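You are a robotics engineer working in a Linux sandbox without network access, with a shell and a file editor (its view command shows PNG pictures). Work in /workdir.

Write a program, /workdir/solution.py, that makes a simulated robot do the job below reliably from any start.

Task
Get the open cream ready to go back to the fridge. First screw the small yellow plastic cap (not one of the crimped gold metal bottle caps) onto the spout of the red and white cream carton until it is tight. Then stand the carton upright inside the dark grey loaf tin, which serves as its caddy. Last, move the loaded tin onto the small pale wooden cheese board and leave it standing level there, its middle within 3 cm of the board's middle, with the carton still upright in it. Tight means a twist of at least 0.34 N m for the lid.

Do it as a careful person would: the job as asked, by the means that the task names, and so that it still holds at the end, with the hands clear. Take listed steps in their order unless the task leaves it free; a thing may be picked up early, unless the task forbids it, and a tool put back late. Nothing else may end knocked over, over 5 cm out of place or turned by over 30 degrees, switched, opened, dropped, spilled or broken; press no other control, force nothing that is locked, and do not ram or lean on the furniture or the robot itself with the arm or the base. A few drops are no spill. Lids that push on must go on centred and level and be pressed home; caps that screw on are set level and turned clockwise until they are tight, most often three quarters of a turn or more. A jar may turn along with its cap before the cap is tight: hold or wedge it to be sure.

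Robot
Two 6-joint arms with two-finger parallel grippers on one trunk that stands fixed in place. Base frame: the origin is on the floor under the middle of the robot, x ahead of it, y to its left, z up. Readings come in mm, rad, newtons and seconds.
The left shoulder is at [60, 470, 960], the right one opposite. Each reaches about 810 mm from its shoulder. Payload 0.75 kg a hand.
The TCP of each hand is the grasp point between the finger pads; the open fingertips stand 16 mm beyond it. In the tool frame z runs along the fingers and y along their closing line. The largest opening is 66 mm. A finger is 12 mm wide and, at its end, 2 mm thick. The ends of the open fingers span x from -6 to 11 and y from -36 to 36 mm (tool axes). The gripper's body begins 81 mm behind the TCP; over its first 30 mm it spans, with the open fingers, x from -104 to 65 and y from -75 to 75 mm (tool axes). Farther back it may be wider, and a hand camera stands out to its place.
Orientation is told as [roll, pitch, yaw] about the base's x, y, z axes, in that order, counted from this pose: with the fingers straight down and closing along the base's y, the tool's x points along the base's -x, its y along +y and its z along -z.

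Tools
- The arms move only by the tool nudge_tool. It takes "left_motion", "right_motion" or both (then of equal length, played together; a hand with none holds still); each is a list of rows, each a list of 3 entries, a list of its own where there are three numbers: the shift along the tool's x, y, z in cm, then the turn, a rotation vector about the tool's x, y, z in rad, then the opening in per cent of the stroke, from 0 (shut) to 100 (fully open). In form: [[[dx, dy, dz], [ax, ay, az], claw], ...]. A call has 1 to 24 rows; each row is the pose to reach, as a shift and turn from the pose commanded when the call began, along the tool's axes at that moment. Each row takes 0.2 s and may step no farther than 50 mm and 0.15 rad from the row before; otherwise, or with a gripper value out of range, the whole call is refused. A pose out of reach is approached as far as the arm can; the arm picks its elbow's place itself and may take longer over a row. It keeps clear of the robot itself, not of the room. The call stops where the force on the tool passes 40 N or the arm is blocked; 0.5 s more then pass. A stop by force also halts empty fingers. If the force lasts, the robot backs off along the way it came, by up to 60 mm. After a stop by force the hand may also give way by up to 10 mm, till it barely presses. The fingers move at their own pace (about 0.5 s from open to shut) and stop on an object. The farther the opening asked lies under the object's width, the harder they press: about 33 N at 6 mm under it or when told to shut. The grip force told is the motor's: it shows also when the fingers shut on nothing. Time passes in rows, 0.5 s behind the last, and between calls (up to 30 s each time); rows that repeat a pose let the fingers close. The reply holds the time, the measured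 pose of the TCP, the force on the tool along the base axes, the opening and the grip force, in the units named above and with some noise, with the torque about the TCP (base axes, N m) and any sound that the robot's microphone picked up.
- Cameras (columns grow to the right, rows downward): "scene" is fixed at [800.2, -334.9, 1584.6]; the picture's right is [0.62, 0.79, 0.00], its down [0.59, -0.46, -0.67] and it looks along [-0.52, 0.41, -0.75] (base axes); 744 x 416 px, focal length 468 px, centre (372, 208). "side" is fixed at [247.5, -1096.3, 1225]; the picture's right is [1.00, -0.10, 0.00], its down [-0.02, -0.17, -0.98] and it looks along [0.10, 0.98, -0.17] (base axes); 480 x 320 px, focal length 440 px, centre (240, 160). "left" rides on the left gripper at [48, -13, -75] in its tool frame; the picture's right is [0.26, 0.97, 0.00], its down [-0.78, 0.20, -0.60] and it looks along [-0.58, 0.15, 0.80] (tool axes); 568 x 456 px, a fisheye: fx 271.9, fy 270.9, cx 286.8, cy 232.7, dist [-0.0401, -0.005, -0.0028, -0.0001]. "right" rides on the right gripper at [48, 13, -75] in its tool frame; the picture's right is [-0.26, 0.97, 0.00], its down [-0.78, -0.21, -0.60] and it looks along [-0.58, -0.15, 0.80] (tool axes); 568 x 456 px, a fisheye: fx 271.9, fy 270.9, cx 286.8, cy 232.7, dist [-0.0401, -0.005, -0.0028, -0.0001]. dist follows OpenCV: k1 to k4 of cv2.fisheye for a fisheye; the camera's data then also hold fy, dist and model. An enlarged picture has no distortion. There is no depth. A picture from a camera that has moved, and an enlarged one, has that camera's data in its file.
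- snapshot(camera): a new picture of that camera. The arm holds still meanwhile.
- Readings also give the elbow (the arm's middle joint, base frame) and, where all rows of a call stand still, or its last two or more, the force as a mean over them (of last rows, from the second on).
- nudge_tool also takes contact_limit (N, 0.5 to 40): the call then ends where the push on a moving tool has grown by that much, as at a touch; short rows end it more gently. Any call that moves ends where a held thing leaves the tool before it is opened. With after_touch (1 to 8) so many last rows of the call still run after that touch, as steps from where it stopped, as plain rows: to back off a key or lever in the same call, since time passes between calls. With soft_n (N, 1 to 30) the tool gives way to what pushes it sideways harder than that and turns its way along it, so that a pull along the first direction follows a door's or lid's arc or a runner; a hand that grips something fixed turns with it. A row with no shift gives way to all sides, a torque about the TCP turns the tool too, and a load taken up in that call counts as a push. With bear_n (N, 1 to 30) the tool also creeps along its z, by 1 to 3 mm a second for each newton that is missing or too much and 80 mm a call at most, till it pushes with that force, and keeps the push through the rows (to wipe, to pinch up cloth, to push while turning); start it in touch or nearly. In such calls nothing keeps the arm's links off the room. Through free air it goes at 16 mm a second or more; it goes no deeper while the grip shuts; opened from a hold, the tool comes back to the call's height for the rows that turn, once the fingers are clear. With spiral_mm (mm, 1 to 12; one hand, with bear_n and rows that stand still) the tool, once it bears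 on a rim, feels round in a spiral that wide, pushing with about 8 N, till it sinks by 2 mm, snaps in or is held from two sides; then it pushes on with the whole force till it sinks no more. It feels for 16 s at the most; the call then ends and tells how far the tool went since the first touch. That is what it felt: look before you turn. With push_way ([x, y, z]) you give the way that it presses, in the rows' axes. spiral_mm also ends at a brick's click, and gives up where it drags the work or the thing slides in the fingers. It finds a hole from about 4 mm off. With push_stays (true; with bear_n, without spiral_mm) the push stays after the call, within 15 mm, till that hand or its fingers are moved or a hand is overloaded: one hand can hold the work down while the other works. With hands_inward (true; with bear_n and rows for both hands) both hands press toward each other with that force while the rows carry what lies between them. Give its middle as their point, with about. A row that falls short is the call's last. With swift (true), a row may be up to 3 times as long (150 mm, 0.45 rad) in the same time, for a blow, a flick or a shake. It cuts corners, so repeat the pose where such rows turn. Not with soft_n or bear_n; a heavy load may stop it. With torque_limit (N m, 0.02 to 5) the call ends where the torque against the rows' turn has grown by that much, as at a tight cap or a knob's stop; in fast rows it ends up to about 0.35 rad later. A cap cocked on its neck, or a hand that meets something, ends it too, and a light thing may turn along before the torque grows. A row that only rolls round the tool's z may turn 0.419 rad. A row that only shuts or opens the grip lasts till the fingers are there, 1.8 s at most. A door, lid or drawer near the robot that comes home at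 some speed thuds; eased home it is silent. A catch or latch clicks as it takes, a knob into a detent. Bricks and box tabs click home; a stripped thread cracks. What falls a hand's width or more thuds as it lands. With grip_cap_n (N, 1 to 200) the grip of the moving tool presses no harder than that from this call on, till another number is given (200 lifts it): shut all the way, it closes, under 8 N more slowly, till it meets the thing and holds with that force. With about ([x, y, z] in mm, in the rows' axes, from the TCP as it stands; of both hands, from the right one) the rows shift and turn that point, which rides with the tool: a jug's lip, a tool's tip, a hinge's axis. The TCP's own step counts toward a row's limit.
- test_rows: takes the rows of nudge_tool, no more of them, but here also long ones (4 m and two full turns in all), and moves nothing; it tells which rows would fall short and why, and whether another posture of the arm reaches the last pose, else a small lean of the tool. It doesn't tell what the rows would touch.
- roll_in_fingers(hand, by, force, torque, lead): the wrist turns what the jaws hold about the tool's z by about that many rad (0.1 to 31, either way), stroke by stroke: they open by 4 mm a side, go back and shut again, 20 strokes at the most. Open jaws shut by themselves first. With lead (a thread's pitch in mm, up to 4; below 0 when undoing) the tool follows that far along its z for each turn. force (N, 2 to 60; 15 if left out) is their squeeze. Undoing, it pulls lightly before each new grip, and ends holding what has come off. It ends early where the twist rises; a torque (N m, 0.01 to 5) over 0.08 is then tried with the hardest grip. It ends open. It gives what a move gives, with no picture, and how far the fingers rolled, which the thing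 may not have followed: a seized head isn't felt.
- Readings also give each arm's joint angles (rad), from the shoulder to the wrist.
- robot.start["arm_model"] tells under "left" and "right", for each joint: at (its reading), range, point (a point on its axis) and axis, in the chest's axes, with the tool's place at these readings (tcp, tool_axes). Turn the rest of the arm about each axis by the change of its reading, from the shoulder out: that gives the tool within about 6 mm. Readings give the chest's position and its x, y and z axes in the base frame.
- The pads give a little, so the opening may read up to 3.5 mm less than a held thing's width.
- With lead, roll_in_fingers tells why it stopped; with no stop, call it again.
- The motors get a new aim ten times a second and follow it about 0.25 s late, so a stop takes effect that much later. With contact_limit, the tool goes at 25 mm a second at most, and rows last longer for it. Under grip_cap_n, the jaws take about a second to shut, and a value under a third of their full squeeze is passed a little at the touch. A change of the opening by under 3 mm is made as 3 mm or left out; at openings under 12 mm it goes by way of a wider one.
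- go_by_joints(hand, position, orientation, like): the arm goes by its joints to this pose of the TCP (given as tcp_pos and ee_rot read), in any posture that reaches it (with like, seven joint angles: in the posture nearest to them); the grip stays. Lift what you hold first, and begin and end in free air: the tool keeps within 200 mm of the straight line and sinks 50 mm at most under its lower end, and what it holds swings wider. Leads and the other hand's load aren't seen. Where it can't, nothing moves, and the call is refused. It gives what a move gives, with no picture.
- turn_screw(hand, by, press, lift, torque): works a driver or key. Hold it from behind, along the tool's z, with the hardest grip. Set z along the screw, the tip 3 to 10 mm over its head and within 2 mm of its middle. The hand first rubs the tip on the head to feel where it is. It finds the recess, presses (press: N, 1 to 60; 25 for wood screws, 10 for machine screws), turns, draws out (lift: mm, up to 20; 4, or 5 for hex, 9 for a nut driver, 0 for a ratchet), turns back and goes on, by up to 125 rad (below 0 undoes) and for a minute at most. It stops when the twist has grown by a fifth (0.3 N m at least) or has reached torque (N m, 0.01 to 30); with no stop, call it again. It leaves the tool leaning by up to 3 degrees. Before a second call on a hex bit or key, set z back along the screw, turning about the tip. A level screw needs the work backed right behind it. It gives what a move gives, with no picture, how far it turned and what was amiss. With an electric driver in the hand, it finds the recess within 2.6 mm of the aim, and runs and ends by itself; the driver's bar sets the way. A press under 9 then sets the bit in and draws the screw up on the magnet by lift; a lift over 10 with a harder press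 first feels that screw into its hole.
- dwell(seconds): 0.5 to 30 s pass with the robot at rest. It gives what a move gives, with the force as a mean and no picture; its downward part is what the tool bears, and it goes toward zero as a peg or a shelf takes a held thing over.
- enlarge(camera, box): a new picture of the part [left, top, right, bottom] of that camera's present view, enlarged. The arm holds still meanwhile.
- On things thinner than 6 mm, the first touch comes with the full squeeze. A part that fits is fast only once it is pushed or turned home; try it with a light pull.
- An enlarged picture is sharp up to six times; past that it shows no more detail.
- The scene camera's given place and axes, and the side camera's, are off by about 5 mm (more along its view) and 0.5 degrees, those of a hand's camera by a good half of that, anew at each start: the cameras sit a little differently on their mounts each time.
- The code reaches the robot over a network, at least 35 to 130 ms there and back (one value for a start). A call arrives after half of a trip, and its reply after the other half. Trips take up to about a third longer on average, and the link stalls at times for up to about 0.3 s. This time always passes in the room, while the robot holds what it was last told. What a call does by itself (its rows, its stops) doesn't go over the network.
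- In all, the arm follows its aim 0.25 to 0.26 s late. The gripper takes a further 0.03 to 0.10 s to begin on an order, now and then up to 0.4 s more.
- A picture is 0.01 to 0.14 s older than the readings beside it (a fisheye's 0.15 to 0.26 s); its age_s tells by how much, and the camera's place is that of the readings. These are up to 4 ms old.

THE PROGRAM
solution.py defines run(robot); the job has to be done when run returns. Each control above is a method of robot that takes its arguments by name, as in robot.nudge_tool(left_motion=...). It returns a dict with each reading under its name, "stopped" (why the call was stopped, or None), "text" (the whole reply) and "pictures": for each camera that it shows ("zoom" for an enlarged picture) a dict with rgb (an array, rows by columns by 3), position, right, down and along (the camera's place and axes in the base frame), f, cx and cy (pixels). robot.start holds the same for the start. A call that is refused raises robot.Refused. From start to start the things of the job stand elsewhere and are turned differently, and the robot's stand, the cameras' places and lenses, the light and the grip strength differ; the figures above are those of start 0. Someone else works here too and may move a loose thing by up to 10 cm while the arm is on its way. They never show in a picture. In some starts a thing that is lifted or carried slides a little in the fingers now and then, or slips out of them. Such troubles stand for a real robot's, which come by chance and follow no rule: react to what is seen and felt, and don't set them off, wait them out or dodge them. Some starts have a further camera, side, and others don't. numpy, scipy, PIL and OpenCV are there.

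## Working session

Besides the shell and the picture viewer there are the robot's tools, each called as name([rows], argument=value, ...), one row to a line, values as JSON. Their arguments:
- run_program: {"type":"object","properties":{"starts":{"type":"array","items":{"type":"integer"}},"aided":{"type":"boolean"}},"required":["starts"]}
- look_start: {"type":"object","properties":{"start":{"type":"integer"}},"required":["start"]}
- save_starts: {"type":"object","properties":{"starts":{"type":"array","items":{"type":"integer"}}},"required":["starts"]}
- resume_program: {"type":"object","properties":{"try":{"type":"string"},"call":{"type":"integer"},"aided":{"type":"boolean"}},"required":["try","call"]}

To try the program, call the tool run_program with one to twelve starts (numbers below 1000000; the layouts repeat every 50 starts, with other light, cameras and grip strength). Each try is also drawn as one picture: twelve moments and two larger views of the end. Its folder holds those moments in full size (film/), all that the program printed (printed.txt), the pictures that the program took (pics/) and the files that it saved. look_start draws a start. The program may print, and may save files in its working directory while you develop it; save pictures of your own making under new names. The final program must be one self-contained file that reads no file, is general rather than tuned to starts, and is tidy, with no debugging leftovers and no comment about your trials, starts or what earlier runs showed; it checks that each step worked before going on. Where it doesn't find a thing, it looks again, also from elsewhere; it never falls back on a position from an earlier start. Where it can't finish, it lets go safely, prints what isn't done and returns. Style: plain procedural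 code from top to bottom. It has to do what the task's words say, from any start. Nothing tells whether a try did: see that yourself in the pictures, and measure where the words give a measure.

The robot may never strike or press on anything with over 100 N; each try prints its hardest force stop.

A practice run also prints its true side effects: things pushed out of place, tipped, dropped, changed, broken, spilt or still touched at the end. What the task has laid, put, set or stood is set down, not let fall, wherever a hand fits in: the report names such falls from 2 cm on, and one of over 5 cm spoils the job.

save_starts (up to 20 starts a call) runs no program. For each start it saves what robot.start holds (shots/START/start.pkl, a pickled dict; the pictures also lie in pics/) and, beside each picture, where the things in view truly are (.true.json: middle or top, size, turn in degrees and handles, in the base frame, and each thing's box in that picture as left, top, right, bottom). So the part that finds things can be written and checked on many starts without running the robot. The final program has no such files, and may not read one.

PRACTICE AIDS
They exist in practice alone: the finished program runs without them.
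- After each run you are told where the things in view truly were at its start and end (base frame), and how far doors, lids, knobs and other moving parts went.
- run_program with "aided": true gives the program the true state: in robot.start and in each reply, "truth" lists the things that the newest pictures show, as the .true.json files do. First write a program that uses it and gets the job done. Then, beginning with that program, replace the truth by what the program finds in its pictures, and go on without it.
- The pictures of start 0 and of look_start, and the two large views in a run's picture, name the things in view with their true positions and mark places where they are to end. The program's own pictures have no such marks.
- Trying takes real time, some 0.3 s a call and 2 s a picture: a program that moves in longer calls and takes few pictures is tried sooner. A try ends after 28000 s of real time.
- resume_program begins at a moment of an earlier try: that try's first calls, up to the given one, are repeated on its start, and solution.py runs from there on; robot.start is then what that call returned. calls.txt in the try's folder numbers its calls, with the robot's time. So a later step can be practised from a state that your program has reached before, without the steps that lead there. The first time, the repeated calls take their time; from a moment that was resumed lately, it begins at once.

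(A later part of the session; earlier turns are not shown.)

```bash
cd /workdir; cat dev/p7_job.py; cat dev/dbg.py dev/t36.py dev/ov.py
```

```text
# ---------------------------------------------------------------- screwing the cap on

FIRST_ROLL, LAST_ROLL = -2.85, 2.8
SEATED, HOME = -2.2, -5.3
TIGHTENING = 0.42


def cap_from_spout(height):
    """Where the cap's lower edge is from the middle of the spout's rim, as the holding hand's camera sees both.

    It is looked for near this height, and the offset along the line of sight is left out. None if no cap shows."""
    view = hand_view("right")
    if not measure_load(view):
        raise Trouble("the carton does not sit in the hand as it should")
    p, R = pose_of("carton")
    spout = p + SPOUT_TOP * R[:, 2]
    sight = spout - eye_pose(view)[0]
    axes = rot_z(np.arctan2(sight[1], sight[0]))

    def place(x):
        return [relative(eye_pose(view), (spout + height * UP + axes @ (x[:3] * [0.5, 3.0, 3.5]),
                                          rot_about(axes[:, :2] @ (x[3:] * [0.07, 0.04])) @ R))]

    x, _, [score] = fit_outlines(view, [cap_side_outline], place, 5)
    say('cap from spout', 3 * x[1], height + 3.5 * x[2], 'along', 0.5 * x[0], 'tilt', float(np.degrees(0.07 * x[3])), 'q', score, 'axis', axes[:2, 1]); tell('cap', 'carton')
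    return height * UP + axes @ (x[:3] * [0.0, 3.0, 3.5]) if score > 0.2 else None


def cap_height():
    offset = cap_from_spout(-3.0)
    return np.inf if offset is None else offset[2]


def screwing_pose(spout, roll):
    return pointing(bearing("left", spout), 0.0, roll + arms["left"]["offsets"][5])


def find_spout():
    """Measure the held cap and the spout in one picture of the left hand."""
    view = hand_view("left")
    if not measure_load(view):
        raise Trouble("the cap does not sit in the hand as it should")
    hide_load(view, "left")
    result = measure(view, ["carton"], {"carton": things["carton"]["pose"]})
    if result["score"]["carton"] < STILL_THERE["carton"]:
        raise Trouble("the spout is not where it was")
    accept(result)
    return things["carton"]["pose"][0] + SPOUT_TOP * UP


def set_cap_on():
    """Set the cap level on the spout, feel about with it till it drops over the rim, and bear on it lightly.

    The left hand's camera gives the aim; the right hand's corrects it and tells the cap's height."""
    spout = things["carton"]["pose"][0] + SPOUT_TOP * UP
    R = screwing_pose(spout, FIRST_ROLL)
    travel("left", (spout + 45 * UP - 22 * R[:, 0], R))
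    spout = find_spout()
    on_rim = spout - R @ arms["left"]["held"]["cap"][0]
    say('held cap', arms["left"]["held"]["cap"][0]); tell('cap', 'carton')
    go("left", (on_rim + 20 * UP, R), (on_rim + 7 * UP, R), pace=8)
    line_up("left", spout - pose_of("cap")[0])
    offset = cap_from_spout(pose_of("cap")[0][2] - spout[2])
    if offset is None:
        offset = pose_of("cap")[0] - spout
    line_up("left", -offset)
    show('left', f'hover {on_rim}'); tell('cap', 'carton')
    sink("left", offset[2] + 4)
    for size in np.linspace(0.026, 0.05, 5):
        offset = cap_from_spout(-1.5)
        show('left', f'sunk'); tell('cap', 'carton')
        if offset is None or offset[2] < SEATED:
            break
        feel_about("left", -offset, size)
        sink("left", 1)
    sink("left", 6)
    check_hold("left")


def twist_felt():
    return float(-reading("left", "moment") @ read_pose("left")[1][:, 2])


def turn_cap(idle):
    """Turn the cap clockwise in ever smaller steps; tell whether it got tight before the wrist's end."""
    while twist_felt() < idle + TIGHTENING:
        if read_joints("left")[5] > LAST_ROLL:
            return False
        if twist("left", float(np.clip((idle + TIGHTENING + 0.05 - twist_felt()) / 1.5, 0.05, 0.28))):
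            raise Trouble("the left hand was stopped while turning the cap")
        check_hold("left")
        say('   turn', np.degrees(read_joints('left')[5]), twist_felt(), hand_pose('left')[0], hand_pose('right')[0])
    return True


def leave_cap_on():
    """Let go of the cap on the spout; from now on it is part of the carton."""
    grip("left", CAP_WIDTH)
    arms["left"].update(load=None, held={})
    things["cap"]["pose"], things["carton"]["outline"], state["cap"] = None, closed_carton_outline, "loose"
    go("left", shifted(hand_pose("left"), 45 * UP), pace=12)


def screw_on():
    """Seat the held cap and turn it; where it rides on the rim or jams high up, turn it back and aim anew."""
    for _ in range(4):
        set_cap_on()
        twist("left", 0.8)
        if cap_height() < SEATED:
            tight = turn_cap(min(twist_felt(), 0.12))
            if not tight or cap_height() < HOME:
                leave_cap_on()
                state["cap"] = "tight" if tight else "loose"
                return
        twist("left", FIRST_ROLL - 0.1 - read_joints("left")[5])
        go("left", shifted(hand_pose("left"), 25 * UP), pace=8)
    raise Trouble("the cap does not take the thread")


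def turn_further():
    """Grip the cap where it sits on the spout and go on turning; one that is not on the thread is lifted off."""
    height = cap_height()
    if height == np.inf:
        things["carton"]["outline"], state["cap"] = open_carton_outline, "off"
        state["lost"].add("cap")
        raise Trouble("the cap is not on the spout")
    R = screwing_pose(things["carton"]["pose"][0], -1.5)
    for distance in (50, 18):
        travel("left", (things["carton"]["pose"][0] + (SPOUT_TOP + height + 16 + distance) * UP - R[:, 0], R), width=CAP_WIDTH)
        result = measure(hand_view("left"), ["carton"], {"carton": things["carton"]["pose"]})
        if result["score"]["carton"] > STILL_THERE["carton"]:
            accept(result)
    things["cap"]["pose"] = (things["carton"]["pose"][0] + (SPOUT_TOP + height) * UP, np.eye(3))
    tool = (things["cap"]["pose"][0] + 16 * UP - R[:, 0], R)
    go("left", shifted(tool, 15 * UP), tool, pace=6)
    line_up("left", tool[0] - hand_pose("left")[0])
    sink("left", hand_pose("left")[0][2] - tool[0][2])
    close_on("left", "cap", tool)
    if height > SEATED:
        things["cap"]["pose"], things["carton"]["outline"], state["cap"] = state["cap's place"], open_carton_outline, "off"
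        go("left", shifted(hand_pose("left"), 25 * UP), pace=8)
        return
    sink("left", 4)
    tight = turn_cap(0.08) and cap_height() < HOME
    leave_cap_on()
    state["cap"] = "tight" if tight else "loose"


def close_carton():
    """Take the next step toward a tight cap."""
    if state["cap"] == "off" and things["cap"]["pose"] is None and arms["left"]["load"] is None:
        find("cap")
    elif arms["right"]["load"] is None:
        hold_carton()
    elif arms["left"]["load"]:
        screw_on()
    elif state["cap"] == "loose":
        turn_further()
    else:
        state["cap's place"] = things["cap"]["pose"]
        take("left", "cap", chosen(best_cap_grasp(things["cap"]["pose"], obstacles("left")), "pick up the cap"))


# ---------------------------------------------------------------- the tin and the board

def carton_in_tin():
    return arms["right"]["load"] != "carton" and inside(things["carton"]["pose"][0], "tin")


def tin_on_board():
    return "tin" in standing() and flat(things["tin"]["pose"][0] - things["board"]["pose"][0]) < 20


def load_tin():
    """Take the next step toward standing the carton in the tin."""
    if arms["right"]["load"] is None:
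        return hold_carton()
    park("left")
    lift("right")
    place = place_to_rise(things["carton"]["pose"], arms["right"]["held"]["carton"], obstacles("right"))
    if place:
        carry("right", place)
    lift("right", TIN_FLOOR + TIN_HEIGHT)
    for _ in range(4):
        tin = things["tin"]["pose"]
        goal = chosen(best_place_in_tin(tin, arms["right"]["held"]["carton"], obstacles("right")), "stand the carton in the tin")
        carry("right", goal, OVER_RIM)
        find("tin", first="right")
        if stayed("tin", tin):
            set_down("right", compose(things["tin"]["pose"], relative(tin, goal)))
            return find("carton", "tin", first="right")
    raise Trouble("the tin was never where it had been seen")


def serve_tin():
    """Take the loaded tin by its wall and carry it onto the board in short steps, watching the board and the hold.

    A wider opening tells that the tin has slid till its thick rim caught, where it hangs with its far side dipped:
    then it is set down for a new grip, or carried higher if it is over the board already."""
    hand, tool, _ = chosen(best_tin_move(things["tin"]["pose"], on_board(), standing()), "take the tin")
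    say('tin grasp', hand, relative(things['tin']['pose'], tool)[0], np.degrees(joints_for(hand, *tool)))
    park(OTHER[hand])
    if not take(hand, "tin", tool):
        return
    gripped = arms[hand]["held"]
    lift(hand)
    hanging = False
    for _ in range(20):
        if opening(hand) > 6.2 and not hanging:
            arms[hand]["held"] = {name: shifted(pose, -16 * gripped["tin"][1][:, 2]) for name, pose in gripped.items()}
            hanging = True
            say('hangs from rim', pose_of('tin')[0]); tell('tin')
        watch_board()
        board, (p, R) = things["board"]["pose"], pose_of("tin")
        below = (at_height(p, TABLE), rot_z(yaw_of((p, R))))
        rest, turn = board[0] - below[0], wrap(yaw_of(board) - yaw_of(below), np.pi)
        if hanging and distance_to(placed(below, thing_points("tin")), "board", board) > 3:
            set_down(hand, below)
            return find("tin", "carton", first=hand)
        if max(flat(rest), 80 * abs(turn)) < 6:
            return set_down(hand, (board[0] + BOARD_HEIGHT * UP, rot_z(turn) @ below[1]))
        clear = p[2] > TABLE + BOARD_HEIGHT + (22 if hanging else 8)
        share = clear * min(1.0, 35 / max(flat(rest), 150 * abs(turn)))
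        carry(hand, (below[0] + share * rest + BOARD_HEIGHT * UP, rot_z(share * turn) @ below[1]), 42.0 if hanging else 22.0)
    raise Trouble("the tin did not get over the board")


# ---------------------------------------------------------------- the job

def clear_hand(hand):
    """Set down what the hand holds where it was taken, and draw it back."""
    name = arms[hand]["load"]
    if name == "cap" and np.linalg.norm(pose_of("cap")[0] - pose_of("carton")[0] - SPOUT_TOP * UP) < 14:
        leave_cap_on()
    elif name and np.linalg.norm(pose_of(name)[0] - things[name]["pose"][0]) < 10:
        let_go(hand)
    elif name:
        put(hand, things[name]["pose"])
    elif hand_pose(hand)[0][2] < 1040:
        grip(hand, max(opening(hand), TIN_WIDTH))
        move(hand, backed_off(hand_pose(hand), 60), pace=15)
    park(hand)


def clear_hands():
    for hand in arms:
        clear_hand(hand)


def give_up(hand):
    """Leave nothing in the hand; if its load cannot be put back, lower it where it is till it rests."""
    try:
        clear_hand(hand)
    except (Trouble, state["robot"].Refused):
        up = read_pose(hand)[1][2]
        if arms[hand]["load"]:
            p = pose_of(arms[hand]["load"])[0]
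            drop = p[2] - level_at(arms[hand]["load"], p) + 8
            nudge(hand, [(-up * drop * k / 20, np.zeros(3)) for k in range(1, 21)], contact_limit=20)
            grip(hand, WIDTH[arms[hand]["load"]])
            arms[hand].update(load=None, held={})
        nudge(hand, [(np.array([0, 0, -15.0 * k]), np.zeros(3)) for k in range(1, 6)])


def look_around():
    watch_board()
    find("tin", "fallen carton" if "fallen carton" in standing() else "carton", *["cap"] * (state["cap"] == "off"))


def undone():
    steps = {"the cap is not screwed on tight": state["cap"] == "tight",
             "the carton does not stand in the tin": all(things[name]["pose"] for name in ("carton", "tin")) and carton_in_tin(),
             "the tin does not stand on the board": all(things[name]["pose"] for name in ("tin", "board")) and tin_on_board()}
    return [step for step, done in steps.items() if not done]


def next_step():
    """Do what the state of things calls for; True once the job is seen to be done."""
    if "fallen carton" in standing():
        raise_carton()
    elif state["cap"] != "tight":
        close_carton()
    elif not carton_in_tin():
        load_tin()
    elif not tin_on_board():
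        serve_tin()
    else:
        clear_hands()
        look_around()
        return not undone()
    return False


def run(robot):
    set_up(robot)
    work(robot, [survey])


def work(robot, chores):
    troubles = 0
    for _ in range(70):
        try:
            if chores:
                chores[0]()
                chores.pop(0)
            elif next_step():
                return print("done")
        except (Trouble, robot.Refused) as trouble:
            print("trouble:", trouble); say('TROUBLE', trouble); tell()
            chores, troubles = [clear_hands, look_around], troubles + 1
            if troubles > 8:
                break
    for hand in arms:
        give_up(hand)
    print("not done:", "; ".join(undone()) or "the result could not be checked")


# ---- development aids
import pickle, time, copy, traceback, sys
np.set_printoptions(precision=1, suppress=True, linewidth=200)
import os
REAL = {}
LOG = []
TXT = []
NAMES = {'cap': 'lid', 'carton': 'light cream carton', 'tin': 'loaf tin', 'board': 'cheese board', 'fallen carton': 'light cream carton'}
def say(*a):
    TXT.append(f"[{state['reply'].get('time_s', 0):.0f} #{getattr(state.get('robot'), 'n', 0)}] " + ' '.join(f'{x:.2f}' if isinstance(x, (float, np.floating)) else str(x) for x in a))
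def show(h, tag=''):
    r = state['reply']
    say(tag, h[0], 'p', hand_pose(h)[0], 'F', reading(h, 'force'), 'M', r[h + '_moment'], 'o', opening(h), 'g', r[h + '_grasp_force'], 'q5', float(np.degrees(read_joints(h)[5])), 
        [l[:130] for l in r['text'].split('\n') if not l.startswith(('left', 'right', 'chest', 'time_s', 'stops so'))] or '')
def truth_of(r, name):
    c = [t for t in r.get('truth', []) if t['name'] == NAMES[name] and 'centre' in t and t['centre'][0] < 760]
    return c[0] if c else None
def tell(*names):
    r = state['robot'].last
    x = [f"{n} {[int(v) for v in t['centre']]} y{t['yaw']:.0f} t{t['tilt']}" for n in names or list(NAMES)[:4] for t in [truth_of(r, n)] if t]
    if x: say('   TRUE', *x)
def from_truth():
    for n in NAMES:
        t = truth_of(state['robot'].last, n)
        if t: put(n, (np.array([*t['centre'][:2], t['foot_top_z'][0]]), rot_z(np.radians(t['yaw']))), 5)
def snap():
    return copy.deepcopy(dict(arms=arms, cameras=cameras, things={n: dict(t, outline=t['outline'].__name__) for n, t in things.items()},
                              state={k: v for k, v in state.items() if k not in ('robot', 'reply')}))
def unsnap(s):
    s = copy.deepcopy(s); arms.update(s['arms']); cameras.clear(); cameras.update(s['cameras']); state['lost'] = {n for n, t in s['things'].items() if t['pose'] is None}; state.update(s['state'])
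    things.update({n: dict(t, outline=globals()[t['outline']]) for n, t in s['things'].items()})
    if 'fallen carton' not in s['things']:
        k = len(state['covariance']); state['covariance'] = block_diag(state['covariance'], np.eye(3)); state['lost'].add('fallen carton')
        things['fallen carton'] = dict(outline=fallen_carton_outline, pose=None, slots=k + np.arange(3))
class Spy:
    def __init__(s, robot):
        s.r = robot; s.start = s.last = robot.start; s.Refused = robot.Refused; s.n = 0; s.keep('start', {}, robot.start, snap())
    def keep(s, name, kw, r, before):
        r = dict(r); r['pictures'] = {c: dict(p, rgb=cv2.imencode('.jpg', p['rgb'], [cv2.IMWRITE_JPEG_QUALITY, 97, cv2.IMWRITE_JPEG_SAMPLING_FACTOR, cv2.IMWRITE_JPEG_SAMPLING_FACTOR_444])[1]) for c, p in r.get('pictures', {}).items()}
        LOG.append(dict(n=s.n, name=name, kw=kw, r=r, snap=before))
    def __getattr__(s, name):
        def call(**kw):
            before = snap(); t0 = os.times().elapsed; r = getattr(s.r, name)(**kw); REAL[name] = REAL.get(name, 0) + os.times().elapsed - t0; s.n += 1; s.last = r; s.keep(name, kw, r, before)
            if r.get('stopped'): say('STOPPED', str(r['stopped'])[:150])
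            return r
        return call
_accept = accept
def accept(res):
    _accept(res); r = getattr(state['robot'], 'last', {})
    def one(n):
        t = truth_of(r, n); p = things[n]['pose']
        return f"{n} {p[0][:2]} {np.degrees(yaw_of(p)):.0f} q{res['score'][n]:.2f}" + (f" e{p[0][:2] - t['centre'][:2]}" if t else '')
    say('  seen', getattr(state['robot'], 'n', 0) and LOG[-1]['kw'].get('camera') + '+' * ('box' in LOG[-1]['kw']), *[one(n) for n in res['score']])
_measure_load = measure_load
def measure_load(view):
    arm = view['owner']; a = arm['held'][arm['load']]; s = _measure_load(view); b = arm['held'][arm['load']]
    say('  load', arm['load'], state['dbg'][0], 'moved', b[0] - a[0], np.degrees(rot_vector(b[1] @ a[1].T)), 'tilt', np.degrees((hand_pose(view['hand'])[1] @ b[1])[:2, 2])); return s
_run = globals().get('run')
def run(robot):
    try: _run(Spy(robot))
    except Exception: TXT.append(traceback.format_exc()); print(traceback.format_exc()[-400:])
    finally:
        say('REAL', {k: int(v) for k, v in REAL.items()}, 'cpu', time.process_time())
        pickle.dump(LOG, open('log.pkl', 'wb')); open('trace.txt', 'w').write('\n'.join(TXT) + '\n')
def restore(robot, name, n):
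    "the program's state just after call n"
    L = pickle.load(open(f'/workdir/runs/{name}/log.pkl', 'rb'))
    unsnap(([e for e in L if e['n'] > n][:1] or L[-1:])[0]['snap'])
    for h in arms: arms[h]['claw'] = [x for x in L if x['n'] <= n][-1]['snap']['arms'][h]['claw']
    state.update(robot=robot, reply=robot.start if 'left_opening' in robot.start else [x['r'] for x in L if x['n'] <= n and 'left_opening' in x['r']][-1]); robot.n = n
def zoom(robot, cam, P, half=70):
    pic = robot.start['pictures'].get(cam)
    if pic is None: return
    v = make_view(dict(pic, rgb=np.zeros((4, 4, 3), np.uint8))); v['owner'] = {'offsets': np.zeros(6)}; u, w = project(v, P)
    W, H = (744, 416) if cam == 'scene' else (480, 320); b = half * H / W
    u = np.clip(u, half, W - half); w = np.clip(w, b, H - b)
    robot.enlarge(camera=cam, box=[int(u - half), int(w - b), int(u + half), int(w + b)])
import sys; sys.path.insert(0,'/workdir/dev')
from ov import *
L=getlog(sys.argv[1]); ns=[int(a) for a in sys.argv[2].split(',')]; ims=[]
for n in ns:
    v=at(L,n,True); pts=[]
    for name,t in S.things.items():
        if S.pose_of(name) is not None: pts+=list(outline_px(v,t['outline'],S.pose_of(name)))
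    H,W=v['rgb'].shape[:2]; im=crop(v,(W/2,W/2),W/2,500/W,pts)[:int(500*456/568)]; ims.append(im)
sheet(ims,3,'a.jpg',ns)
import sys; sys.path.insert(0,'/workdir'); sys.path.insert(0,'/workdir/dev')
from lg import *
import solution as S
np.set_printoptions(precision=2,suppress=True,linewidth=200)
def at(L,n,after=False):
    "restore the state before call n (or after its processing) and return its view"
    i=[k for k,e in enumerate(L) if e['n']==n][0]; e=L[i]
    S.unsnap((L[min(i+1,len(L)-1)] if after else e)['snap'])
    S.state['reply']=[x['r'] for x in L[:i+1] if 'left_opening' in x['r']][-1]
    class R: n=0; last={}
    S.state['robot']=R
    h=e['kw'].get('camera','left')
    return S.hand_view(h,e['r']['pictures'][h]) if h in S.arms else S.room_view(h,e['r']['pictures']['zoom' if 'box' in e['kw'] else h])
def crop(view,c,half,z,pts=(),gain=1.0):
    M=np.array([[z,0,(half-c[0])*z],[0,z,(half-c[1])*z]],float)
    rgb=np.where(np.isnan(view['image'][...,:1]),view['rgb']*[.6,.6,1]+[0,0,50],view['rgb']*gain)
    im=cv2.warpAffine(np.clip(rgb,0,255).astype(np.uint8),M,(int(2*half*z),)*2,flags=cv2.INTER_CUBIC)
    for p in pts:
        q=M@[p[0],p[1],1]
        if np.abs(q).max()<5000: cv2.circle(im,(int(round(q[0])),int(round(q[1]))),1,(0,255,255),-1)
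    return im
def outline_px(view,outline,pose):
    e=outline(pose[1].T@(S.eye_pose(view)[0]-pose[0])); return S.project(view,e[:,:3]@pose[1].T+pose[0])
def overlay(L,n,z=1.0,c=None,half=None,after=True):
    v=at(L,n,after); pts=[]
    for name,t in S.things.items():
        pose=t['pose']
        for h,a in S.arms.items():
            if name in a['held']: pose=S.compose(S.hand_pose(h),a['held'][name])
        if pose is not None: pts+=list(outline_px(v,t['outline'],pose))
    H,W=v['rgb'].shape[:2]
    return crop(v,c or (W/2,H/2),half or max(H,W)/2,z,pts)
if __name__=='__main__':
    L=getlog(sys.argv[1]); ns=[int(a) for a in sys.argv[2].split(',')]
    cols=min(len(ns),3 if len(ns)!=4 else 2); z=min(1.3,1500/cols/568)
    ims=[cv2.resize(overlay(L,n,z),(int(568*z),)*2) for n in ns]; sheet(ims,cols,'a.jpg',ns)
```

```bash
cd /workdir; cat dev/p2_shapes.py; cat dev/mkset.py dev/ds.py dev/t38.py dev/sum.py; head -60 runs/036_start112/trace.txt
```

```text
# ---------------------------------------------------------------- shapes of the hand and of the things

def block(xs, ys, zs):
    """Points all over a box."""
    axes = [np.linspace(a, b, int(np.ceil((b - a) / 16)) + 1) for a, b in (xs, ys, zs)]
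    points = np.stack(np.meshgrid(*axes), -1).reshape(-1, 3)
    return points[np.any((points == points.min(0)) | (points == points.max(0)), axis=1)]


HAND_BOXES = [((-22, 22), (-75, 75), (-98, -70)), ((-38, 30), (-36, 36), (-98, -85)), ((40, 62), (-25, 25), (-92, -70)),
              ((-38, 30), (-28, 28), (-220, -98))]
HAND_PARTS = [block(*box) for box in HAND_BOXES] + [block((-22, 22), (-22, 22), (-13, 13)) @ rot_y(0.44).T + [-90, 0, -118]]
HAND_BODY = np.vstack(HAND_PARTS)
FINGER = np.array([[x, y, z] for z, left, right, thick in ((16, -3, 9, 3), (6, -6, 11, 7), (-4, -9, 13, 11), (-14, -12, 15, 15),
                                                           (-28, -18, 20, 21), (-42, -25, 28, 26), (-56, -25, 25, 26))
                   for x in (left, (left + right) / 2, right) for y in ((16 - z) * 0.08, thick)])
CARTON_HALF, CARTON_TOP, SPOUT_TOP = 27.0, 120.3, 132.2
CAP_RADIUS, CAP_HEIGHT = 13.5, 10.5
TIN_HALF, TIN_HEIGHT, TIN_FLOOR, TIN_SLOPE = np.array([125.0, 65.0]), 70.0, 4.0, 0.29
BOARD_HALF, BOARD_HEIGHT = np.array([100.0, 65.0]), 25.0
SIZE = {"cap": (CAP_RADIUS, CAP_RADIUS, CAP_HEIGHT), "carton": (28.5, 28.5, CARTON_TOP + 1),
        "fallen carton": (CARTON_TOP / 2, 28.5, 2 * CARTON_HALF), "tin": (*TIN_HALF, TIN_HEIGHT), "board": (*BOARD_HALF, BOARD_HEIGHT)}
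LYING = (np.array([-CARTON_TOP / 2, 0, CARTON_HALF]), rot_y(np.pi / 2))
BOXES = {name: [((-a, a), (-b, b), (0, top))] for name, (a, b, top) in SIZE.items()}
BOXES["carton"].append(((-14, 14), (-14, 14), (0, SPOUT_TOP + 3)))
BOXES["fallen carton"].append(((0, SPOUT_TOP + 3 - CARTON_TOP / 2), (-14, 14), (13, 41)))
BOXES["hand"] = HAND_BOXES + [((-115, -65), (-22, 22), (-140, -97)), ((-25, 28), (-58, 58), (-70, -25)),
                              ((-14, 16), (-46, 46), (-25, TIP))]


def finger_points(width):
    finger = FINGER + [0, width / 2, 0]
    return np.vstack([finger, finger * [1, -1, 1]])


def thing_points(name):
    points = np.vstack([block(*box) for box in BOXES[name]])
    if name == "cap":
        return np.vstack([circle_edge(CAP_RADIUS + 0.5, z, ANY)[:, :3] for z in (0, CAP_HEIGHT)])
    if name == "tin":
        points[:, :2] *= 1 - TIN_SLOPE * (TIN_HEIGHT - points[:, 2:]) / TIN_HALF
    return points


# ---------------------------------------------------------------- outlines of things
# An outline has one row per point: position, direction of the edge, outward direction, and the kind of edge.

ANY, RED_ENDS, RED_BEGINS, BRIGHTENS, DARKENS, YELLOW_ENDS, GREY_ENDS = range(7)


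def circle_edge(radius, z, kind, count=32):
    angle = (np.arange(count) + 0.5) * 2 * np.pi / count
    out = np.column_stack([np.cos(angle), np.sin(angle), 0 * angle])
    return np.column_stack([out * radius + z * UP, np.cross(UP, out), out, np.full(count, kind)])


def straight_edge(a, b, out, kind, count):
    a, b = np.array(a, float), np.array(b, float)
    rest = np.concatenate([(b - a) / np.linalg.norm(b - a), out, [kind]])
    return np.hstack([a + (b - a) * (np.arange(count)[:, None] + 0.5) / count, np.tile(rest, (count, 1))])


def box_edge(a, b, z, kind, along, across, corner):
    ends = [straight_edge([s * a, corner - b, z], [s * a, b - corner, z], [s, 0, 0], kind, across) for s in (1, -1)]
    sides = [straight_edge([corner - a, s * b, z], [a - corner, s * b, z], [0, s, 0], kind, along) for s in (1, -1)]
    return np.vstack(ends + sides)


def facing(edge, eye, upward=0.0):
    toward = eye - edge[:, :3]
    toward /= np.linalg.norm(toward, axis=1)[:, None]
    return np.sum(toward * edge[:, 6:9], axis=1) + upward * toward[:, 2]


def cap_outline(eye):
    top, foot = circle_edge(12.8, 9.9, YELLOW_ENDS), circle_edge(CAP_RADIUS, 0.8, YELLOW_ENDS)
    return np.vstack([top[facing(top, eye) < 0], foot[facing(foot, eye) > 0]])


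def cap_side_outline(eye):
    """The cap as seen from close by and nearly level with it."""
    top, foot = circle_edge(12.6, CAP_HEIGHT - 0.2, YELLOW_ENDS), circle_edge(CAP_RADIUS, 0.3, YELLOW_ENDS, 64)
    parts = [top[facing(top, eye) < 0], foot[facing(foot, eye) > 0]]
    for side in (1, -1):
        out = rot_z(np.arctan2(eye[1], eye[0]) + side * np.arccos(CAP_RADIUS / flat(eye)))[:, 0]
        parts.append(straight_edge(13.2 * out + 2 * UP, 13.2 * out + 8.5 * UP, out, YELLOW_ENDS, 8))
    return np.vstack(parts)


def carton_body(eye):
    top = box_edge(27.6, 27.6, CARTON_TOP, RED_ENDS, 12, 12, 2)
    foot = box_edge(CARTON_HALF, CARTON_HALF, 0, ANY, 8, 8, 2)
    parts = [top, foot[facing(foot, eye) > 0.1]]
    for sx in (1, -1):
        for sy in (1, -1):
            if max(sx * eye[0], sy * eye[1]) > CARTON_HALF + 12:
                x, y = sx * CARTON_HALF, sy * CARTON_HALF
                parts.append(straight_edge([x, y, 4], [x, y, 110], [0.7 * sx, 0.7 * sy, 0], ANY, 14))
    return np.vstack(parts)


def flange_edge(eye, radius, z):
    """The part of the spout's flange that a cylinder of this radius and top leaves in view."""
    flange = circle_edge(16.45, 121.9, RED_BEGINS)
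    sight = flange[:, :3] + (eye - flange[:, :3]) * (z - 121.9) / (eye[2] - 121.9)
    return flange[(np.hypot(sight[:, 0], sight[:, 1]) > radius + 1.5) & (facing(flange, eye) > -0.6) | (facing(flange, eye) > 0)]


def open_carton_outline(eye):
    return np.vstack([carton_body(eye), flange_edge(eye, 11.0, SPOUT_TOP),
                      circle_edge(11.0, SPOUT_TOP, DARKENS, 24), circle_edge(9.2, SPOUT_TOP, BRIGHTENS, 24)])


def carton_outline(eye):
    """What shows of the carton with or without its cap."""
    return np.vstack([carton_body(eye), flange_edge(eye, CAP_RADIUS, SPOUT_TOP + 1.2)])


def closed_carton_outline(eye):
    top = circle_edge(12.8, SPOUT_TOP + 1.2, YELLOW_ENDS)
    return np.vstack([carton_outline(eye), top[facing(top, eye) < 0]])


def fallen_carton_outline(eye):
    top, foot = (box_edge(CARTON_TOP / 2, CARTON_HALF, z, ANY, 24, 12, 2) for z in (2 * CARTON_HALF, 0))
    return np.vstack([top, foot[facing(foot, eye) > 0.2]])


def tin_outline(eye):
    outer = box_edge(*TIN_HALF, 68.7, ANY, 24, 12, 14)
    outer[:, 9] = np.where(facing(outer, eye, -0.35) < 0, GREY_ENDS, ANY)
    return np.vstack([outer, box_edge(117, 57, TIN_HEIGHT, ANY, 24, 12, 10)])


def board_outline(eye):
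    upper, lower = box_edge(*BOARD_HALF, 20, ANY, 18, 12, 6), box_edge(*BOARD_HALF, 5, ANY, 18, 12, 6)
    return np.vstack([box_edge(95, 60, BOARD_HEIGHT, DARKENS, 18, 12, 4),
                      upper[facing(upper, eye, 1.0) > 0.3], lower[facing(lower, eye) > 0.2]])


def finger_outline(eye):
    parts = []
    for s in (1, -1):
        parts += [straight_edge([0, s * 32.65, TIP], [7, s * 32.65, TIP], [0, -0.3 * s, 1], BRIGHTENS, 6),
                  straight_edge([-1.6, s * 32.75, 14], [-19.9, s * 37.6, -38], [-1, -0.3 * s, 0], BRIGHTENS, 24),
                  straight_edge([8.85, s * 36.1, 13], [16, s * 50.85, -22], [0.5, s, 0], BRIGHTENS, 14)]
    return np.vstack(parts)
"collect pictures with the state before them"
import sys; sys.path.insert(0,'/workdir'); sys.path.insert(0,'/workdir/dev')
import pickle,glob,os,numpy as np
out=[]
for d in sorted(sum([glob.glob(f'runs/{a}*') for a in sys.argv[1:]],[])):
    try: L=pickle.load(open(d+'/log.pkl','rb'))
    except Exception: continue
    last=None
    for e in L:
        if 'left_opening' in e['r']: last={k:v for k,v in e['r'].items() if k not in('pictures','truth','text')}
        if e['name']=='snapshot' and e['n']<(60 if d.endswith('start19') else 230):
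            out.append(dict(run=d[5:],n=e['n'],cam=e['kw']['camera'],pic=e['r']['pictures'][e['kw']['camera']],snap=e['snap'],reply=last,truth=e['r'].get('truth',[])))
pickle.dump(out,open('/tmp/set.pkl','wb')); print(len(out))
import sys; sys.path.insert(0,'/workdir'); sys.path.insert(0,'/workdir/dev')
from ov import *
SET=pickle.load(open('/tmp/set.pkl','rb'))
class RB: n=0; last={}
S.say=lambda *a:None; S.accept=S._accept
def view_of(e):
    S.unsnap(e['snap']); S.state['reply']=e['reply']; S.state['robot']=RB
    pic=dict(e['pic'],rgb=cv2.imdecode(e['pic']['rgb'],1)); c=e['cam']
    return S.hand_view(c,pic) if c in S.arms else S.room_view(c,pic)
def true_of(e,name): return S.truth_of(e,name)
def pmap(f,items):
    import multiprocessing as mp
    cv2.setNumThreads(1)
    with mp.Pool(2) as p: return p.map(f,items,4)
"regression: see() with the thing known (tracking), displaced (moved by someone) and unknown"
from ds import *
import collections
mode=sys.argv[1]; step=int(sys.argv[2]); names=sys.argv[3].split(',') if len(sys.argv)>3 else list(S.NAMES)[:4]
def one(e):
    out=[]
    for name in names:
        v=view_of(e); t=true_of(e,name)
        if name not in S.standing(): continue
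        if e['cam'] in S.arms:
            for h in S.arms: S.hide_load(v,h)
        known=S.things[name]['pose']; ref=np.array(t['centre'][:2]) if t else known[0][:2]
        cov=name=='board' and S.board_covered()
        if mode=='unknown':
            if cov or e['cam']=='side': continue
            S.things[name]['pose']=None; S.state['lost'].add(name)
        if mode=='moved':
            a=e['n']*2.4; S.things[name]['pose']=S.shifted(known,(40+e['n']*7%60)*np.array([np.cos(a),np.sin(a),0]))
        ok=S.see(v,[name],[n for n in S.things if n!=name]); err=S.flat(S.things[name]['pose'][0][:2]-ref) if ok else None
        out.append((name+('*' if cov else ''),e['cam'] if e['cam'] not in S.arms else 'hand',bool(t),err,e['run'][1:].replace('start',''),e['n']))
    return out
R=sum(pmap(one,[e for e in SET if not(e['run']=='030_start12' and e['n']>151)][::step]),[])
for key in sorted({r[:2] for r in R}):
    r=[x for x in R if x[:2]==key]; bad=[x for x in r if x[3] is not None and x[3]>14]
    print(key,'n',len(r),'in view',sum(x[2] for x in r),'found',sum(x[3] is not None for x in r),'wrong',[(x[4],x[5],int(x[3])) for x in bad][:12],len(bad))
import sys,glob,re
import numpy as np
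def nums(s): return [float(x) for x in re.findall(r'-?\d+\.?\d*',s)]
for d in sorted(glob.glob(f'runs/{sys.argv[1]}*'),key=lambda d:int(d.split('start')[1])):
    out=[]; fmax=0
    for l in open(d+'/trace.txt'):
        l=l.rstrip(); m=re.match(r'\[(\d+) #(\d+)\] (.*)',l)
        if not m: out.append(l[:150]); continue
        n,t=m.group(2),m.group(3).strip()
        if ' F [' in t: fmax=max(fmax,np.linalg.norm(nums(t.split(' F ')[1].split(']')[0])))
        if t.startswith('close on'): out.append(f'#{n} take {t.split()[2]}')
        elif t.startswith('cap from spout'): v=nums(t); out.append(f'({v[0]:.1f},{v[1]:.1f} q{v[4]})')
        elif t.startswith('load'):
            v=nums(t)
            if np.linalg.norm(v[1:4])>4.5 or np.linalg.norm(v[4:7])>3 or v[0]<{'cap':.35,'carton':.31,'tin':.28}[t.split()[1]]: out.append(f'#{n} {t.split()[1]} q{v[0]} d{[round(x) for x in v[1:4]]} r{[round(x) for x in v[4:7]]}')
        elif t.startswith(('TROUBLE','STOPPED','hangs','NOTE')): out.append(f'#{n} '+t[:70])
        elif t.startswith('seen'):
            for name,e in re.findall(r'(\w+) \[[^\]]*\] -?\d+ q[\d.]+ e(\[[^\]]*\])',t):
                if np.linalg.norm(nums(e))>9 and int(n)>14: out.append(f'#{n} {name} err {e}')
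    print(d[5:],f'Fmax {fmax:.0f}:','; '.join(out).replace(', ',','))
[0 #1]     candidate tin [522.5   2.5] 0.67 0.54 of 0.50
[0 #1]     candidate tin [357.5 305. ] 0.59 0.13 of 0.50
[0 #1]     candidate tin [357.5 290. ] 0.58 0.21 of 0.50
[0 #1]     candidate tin [ 667.5 -140. ] 0.57 0.22 of 0.50
[0 #1]   seen scene tin [515.9  22.9] 91 q0.54 e[168.9 145.9]
[0 #1]     candidate board [537.5  10. ] 0.61 0.61 of 0.48
[0 #1]     candidate board [455.  227.5] 0.56 0.05 of 0.48
[0 #1]     candidate board [455.  242.5] 0.48 0.05 of 0.48
[0 #1]     candidate board [567.5  47.5] 0.46 0.16 of 0.48
[0 #1]     candidate board [537.5   2.5] 0.87 0.65 of 0.48
[0 #1]     candidate board [540.  222.5] 0.46 0.03 of 0.48
[0 #1]     candidate board [622.5  35. ] 0.42 0.21 of 0.48
[0 #1]     candidate board [522.5   0. ] 0.42 0.26 of 0.48
[0 #1]   seen scene board [536.3  10.8] 90 q0.65 e[11.3 20.8]
[0 #1]     candidate carton [405.  70.] 0.73 0.43 of 0.35
[0 #1]     candidate carton [452.5 185. ] 0.39 0.18 of 0.35
[0 #1]     candidate carton [ 600.  -227.5] 0.38 0.20 of 0.35
[0 #1]     candidate carton [607.5 290. ] 0.36 0.12 of 0.35
[0 #1]   seen scene carton [402.8  72.9] 36 q0.43 e[9.8 8.9]
[0 #1]     candidate cap [427.5 262.5] 0.61 0.59 of 0.55
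[0 #1]   seen scene cap [429.3 255.5] 0 q0.59 e[9.3 5.5]
[8 #5]   seen right carton [396.8  65.7] 36 q0.46 e[3.8 1.7]
[13 #8]   seen left cap [421.4 248.4] -0 q0.61 e[ 1.4 -1.6] carton [392.7  64.5] 37 q0.40 e[-0.3  0.5]
[13 #8] as it is 0.03
[13 #8] spot 0.52 [392.7  90.  860. ]
[17 #10]   seen left cap [420.8 250.1] -0 q0.74 e[0.8 0.1]
[19 #12]   seen left cap [420.7 250. ] -0 q0.78 e[ 0.7 -0. ]
[22 #14] close on cap miss [-1.  -0.2  0.2]
[24 #15] gripped l p [419.1 248.  877.1] F [-13.5   6.4   6.2] M [-0.37, -0.36, 0.03] o 26.20 g 33.60 q5 2.03 
[24 #15]    TRUE cap [419, 248, 866] y90 t0
[25 #16] lifted l p [420.2 249.  891.4] F [ 2.4 -2.3 -1.1] M [-0.04, -0.24, -0.01] o 26.20 g 32.80 q5 2.04 
[25 #16]    TRUE cap [420, 249, 880] y90 t0
[25 #17]   load cap 0.84 moved [ 0.1  0.2 -0.9] [0. 0. 0.] tilt [ 0.8 -0.2]
[27 #18] over [427.3 304.  892.3] l p [426.6 305.  892.4] F [-0.2 -0.3 -2.3] M [-0.06, -0.24, -0.04] o 26.20 g 33.00 q5 1.72 
[27 #18]    TRUE cap [427, 305, 881] y98 t0 carton [393, 64, 926] y-143 t0 tin [347, -123, 895] y90 t0 board [525, -10, 872] y90 t0
[29 #19] low l p [427.2 302.2 887.5] F [-0.3  0.9  4. ] M [0.04, 0.05, -0.06] o 26.20 g 32.70 q5 1.93 
[29 #19]    TRUE cap [427, 302, 876] y97 t0
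[31 #20] down [427.3 304.  876.3] goal [427.7 304.  860. ] l p [427.9 304.4 877. ] F [ 6.4 -1.7  4.1] M [-0.21, -0.09, -0.07] o 26.20 g 32.80 q5 1.95 
[31 #20]    TRUE cap [428, 304, 866] y97 t0
[32 #21] let go l p [428.  304.6 877.2] F [10.4 -4.   7.7] M [0.16, 0.54, -0.07] o 41.80 g 0.00 q5 1.92 
[32 #21]    TRUE cap [428, 304, 865] y97 t0
[34 #22] as it is 0.08
[34 #22] spot 1.01 [392.4 174.  860. ]
[37 #24]   seen left carton [392.   63.8] 37 q0.44 e[-1.  -0.2]
[39 #26]   seen left carton [392.1  63.6] 37 q0.43 e[-0.9 -0.4]
[42 #27] close on carton miss [-1.6  2.  -0.1]
[43 #28] gripped l p [389.7  64.7 955.7] F [-3.8  2.2 -0.1] M [-0.25, -0.2, 0.06] o 53.90 g 12.40 q5 5.56 
[43 #28]    TRUE carton [393, 64, 927] y-143 t0
[45 #29] lifted l p [392.1  64.2 969.4] F [-1.1  2.1 -5.2] M [0.12, 0.15, -0.02] o 53.70 g 15.80 q5 5.46 
[45 #29]    TRUE carton [395, 63, 940] y-143 t0
[45 #30]   load carton 0.46 moved [-3.3 -0.3  1. ] [ 0.7 -0.8  0. ] tilt [-0.1  1. ]
[48 #31] over [388.5 176.6 970.7] l p [389.1 176.5 971.6] F [-0.1 -1.9 -5.5] M [-0.16, -0.29, 0.0] o 53.70 g 15.50 q5 1.46 
[48 #31]    TRUE cap [428, 304, 865] y97 t0 carton [392, 176, 943] y-132 t1 tin [347, -123, 895] y90 t0 board [525, -10, 872] y90 t0
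[50 #32] low l p [388.7 176.  967.2] F [ 0.4 -0.3  4.1] M [0.3, 0.38, 0.01] o 53.70 g 16.00 q5 0.91 
[50 #32]    TRUE carton [391, 175, 939] y-132 t1
[52 #33] down [388.5 176.6 954.7] goal [392.4 174.  860. ] l p [389.5 176.9 955. ] F [ 2.  -0.6  0.6] M [-0.46, -0.26, 0.02] o 53.70 g 16.20 q5 1.25 
[52 #33]    TRUE carton [392, 176, 927] y-132 t1
[53 #34] let go l p [389.4 177.2 954.9] F [ 4.3 -1.3  0.9] M [-0.17, -0.09, 0.01] o 65.80 g 0.10 q5 0.59 
[53 #34]    TRUE carton [391, 177, 926] y-132 t0
[55 #35] as it is 1.00
```

```bash
cd /workdir; grep -n "seen\|candidate" runs/036_start112/trace.txt | grep tin | head -40; python3 dev/t36.py 036_start112 1,5,8,94,95,110
```

```text
1:[0 #1]     candidate tin [522.5   2.5] 0.67 0.54 of 0.50
2:[0 #1]     candidate tin [357.5 305. ] 0.59 0.13 of 0.50
3:[0 #1]     candidate tin [357.5 290. ] 0.58 0.21 of 0.50
4:[0 #1]     candidate tin [ 667.5 -140. ] 0.57 0.22 of 0.50
5:[0 #1]   seen scene tin [515.9  22.9] 91 q0.54 e[168.9 145.9]
130:[149 #95]   seen scene tin [504.3  17.7] 90 q0.52 e[157.3 140.7] carton [393.7 177.5] 48 q0.48 e[-0.3  1.5]
147:[176 #110]   seen scene tin [507.   17.6] 91 q0.64 e[160.  140.6]
155:[188 #115]     candidate tin [ 550. -115.] 0.40 0.20 of 0.50
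156:[188 #115]     candidate tin [597.5 -22.5] 0.38 0.21 of 0.50
157:[188 #115]     candidate tin [542.5 -15. ] 0.37 0.28 of 0.50
158:[188 #115]     candidate tin [500.  -17.5] 0.35 0.21 of 0.50
159:[188 #115]     candidate tin [562.5 -72.5] 0.34 0.26 of 0.50
160:[188 #116]   seen scene carton [503.9 -36. ] -2 q0.31 e[-0.1 -2. ] tin [508.1  17.9] 91 q0.66 e[195.1 125.9]
162:[201 #119]   seen scene tin [508.1  17.9] 91 q0.66 e[145.1 175.9]
163:[204 #122]   seen scene tin [508.1  18. ] 91 q0.69 e[145.1 176. ]
177:[217 #130]   seen scene tin [508.1  18. ] 91 q0.64 e[145.1 176. ] carton [517.5 -56.4] 6 q0.48 e[ 13.5 -22.4]
179:[224 #132]   seen scene tin [508.1  18. ] 91 q0.75 e[145.1 176. ]
181:[226 #135]   seen scene tin [508.6  18. ] 91 q0.71 e[145.6 176. ] carton [519.  -56.4] 6 q0.32 e[ 15.  -22.4]
195:[239 #143]   seen scene tin [508.9  18.1] 91 q0.64 e[145.9 176.1] carton [518.6 -56.8] 6 q0.48 e[ 14.6 -22.8]
197:[246 #145]   seen scene tin [508.8  18.1] 91 q0.74 e[145.8 176.1]
199:[249 #148]   seen scene tin [508.6  17.9] 91 q0.71 e[145.6 175.9] carton [519.1 -56.8] 6 q0.33 e[ 15.1 -22.8]
213:[262 #156]   seen scene tin [508.9  17.9] 91 q0.63 e[145.9 175.9] carton [518.6 -57. ] 6 q0.48 e[ 14.6 -23. ]
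215:[269 #158]   seen scene tin [508.9  17.9] 91 q0.71 e[145.9 175.9]
217:[272 #161]   seen scene tin [508.6  17.7] 91 q0.70 e[145.6 175.7] carton [519.  -57.1] 6 q0.38 e[ 15.  -23.1]
231:[285 #169]   seen scene tin [508.9  17.7] 91 q0.64 e[145.9 175.7] carton [518.6 -57.2] 6 q0.48 e[ 14.6 -23.2]
233:[292 #171]   seen scene tin [508.8  17.7] 91 q0.72 e[145.8 175.7]
235:[295 #174]   seen scene tin [508.7  17.6] 91 q0.71 e[145.7 175.6] carton [519.1 -57.2] 6 q0.36 e[ 15.1 -23.2]
249:[308 #182]   seen scene tin [508.9  17.6] 91 q0.63 e[145.9 175.6] carton [518.7 -57.3] 6 q0.49 e[ 14.7 -23.3]
251:[315 #184]   seen scene tin [508.9  17.6] 91 q0.73 e[145.9 175.6]
253:[318 #187]   seen scene tin [508.7  17.4] 91 q0.72 e[145.7 175.4] carton [519.1 -57.5] 6 q0.37 e[ 15.1 -23.5]
267:[331 #195]   seen scene tin [508.9  17.3] 91 q0.63 e[145.9 175.3] carton [518.6 -57.6] 6 q0.48 e[ 14.6 -23.6]
269:[338 #197]   seen scene tin [508.9  17.3] 91 q0.71 e[145.9 175.3]
271:[341 #200]   seen scene tin [508.5  17.3] 91 q0.69 e[145.5 175.3] carton [518.8 -57.5] 6 q0.39 e[ 14.8 -23.5]
284:[355 #208]   seen scene tin [508.8  17.4] 91 q0.63 e[145.8 175.4] carton [518.4 -57.6] 6 q0.48 e[ 14.4 -23.6]
286:[362 #210]   seen scene tin [508.7  17.4] 91 q0.74 e[145.7 175.4]
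288:[364 #213]   seen scene tin [508.6  17.5] 91 q0.71 e[145.6 175.5] carton [518.9 -57.2] 6 q0.37 e[ 14.9 -23.2]
```

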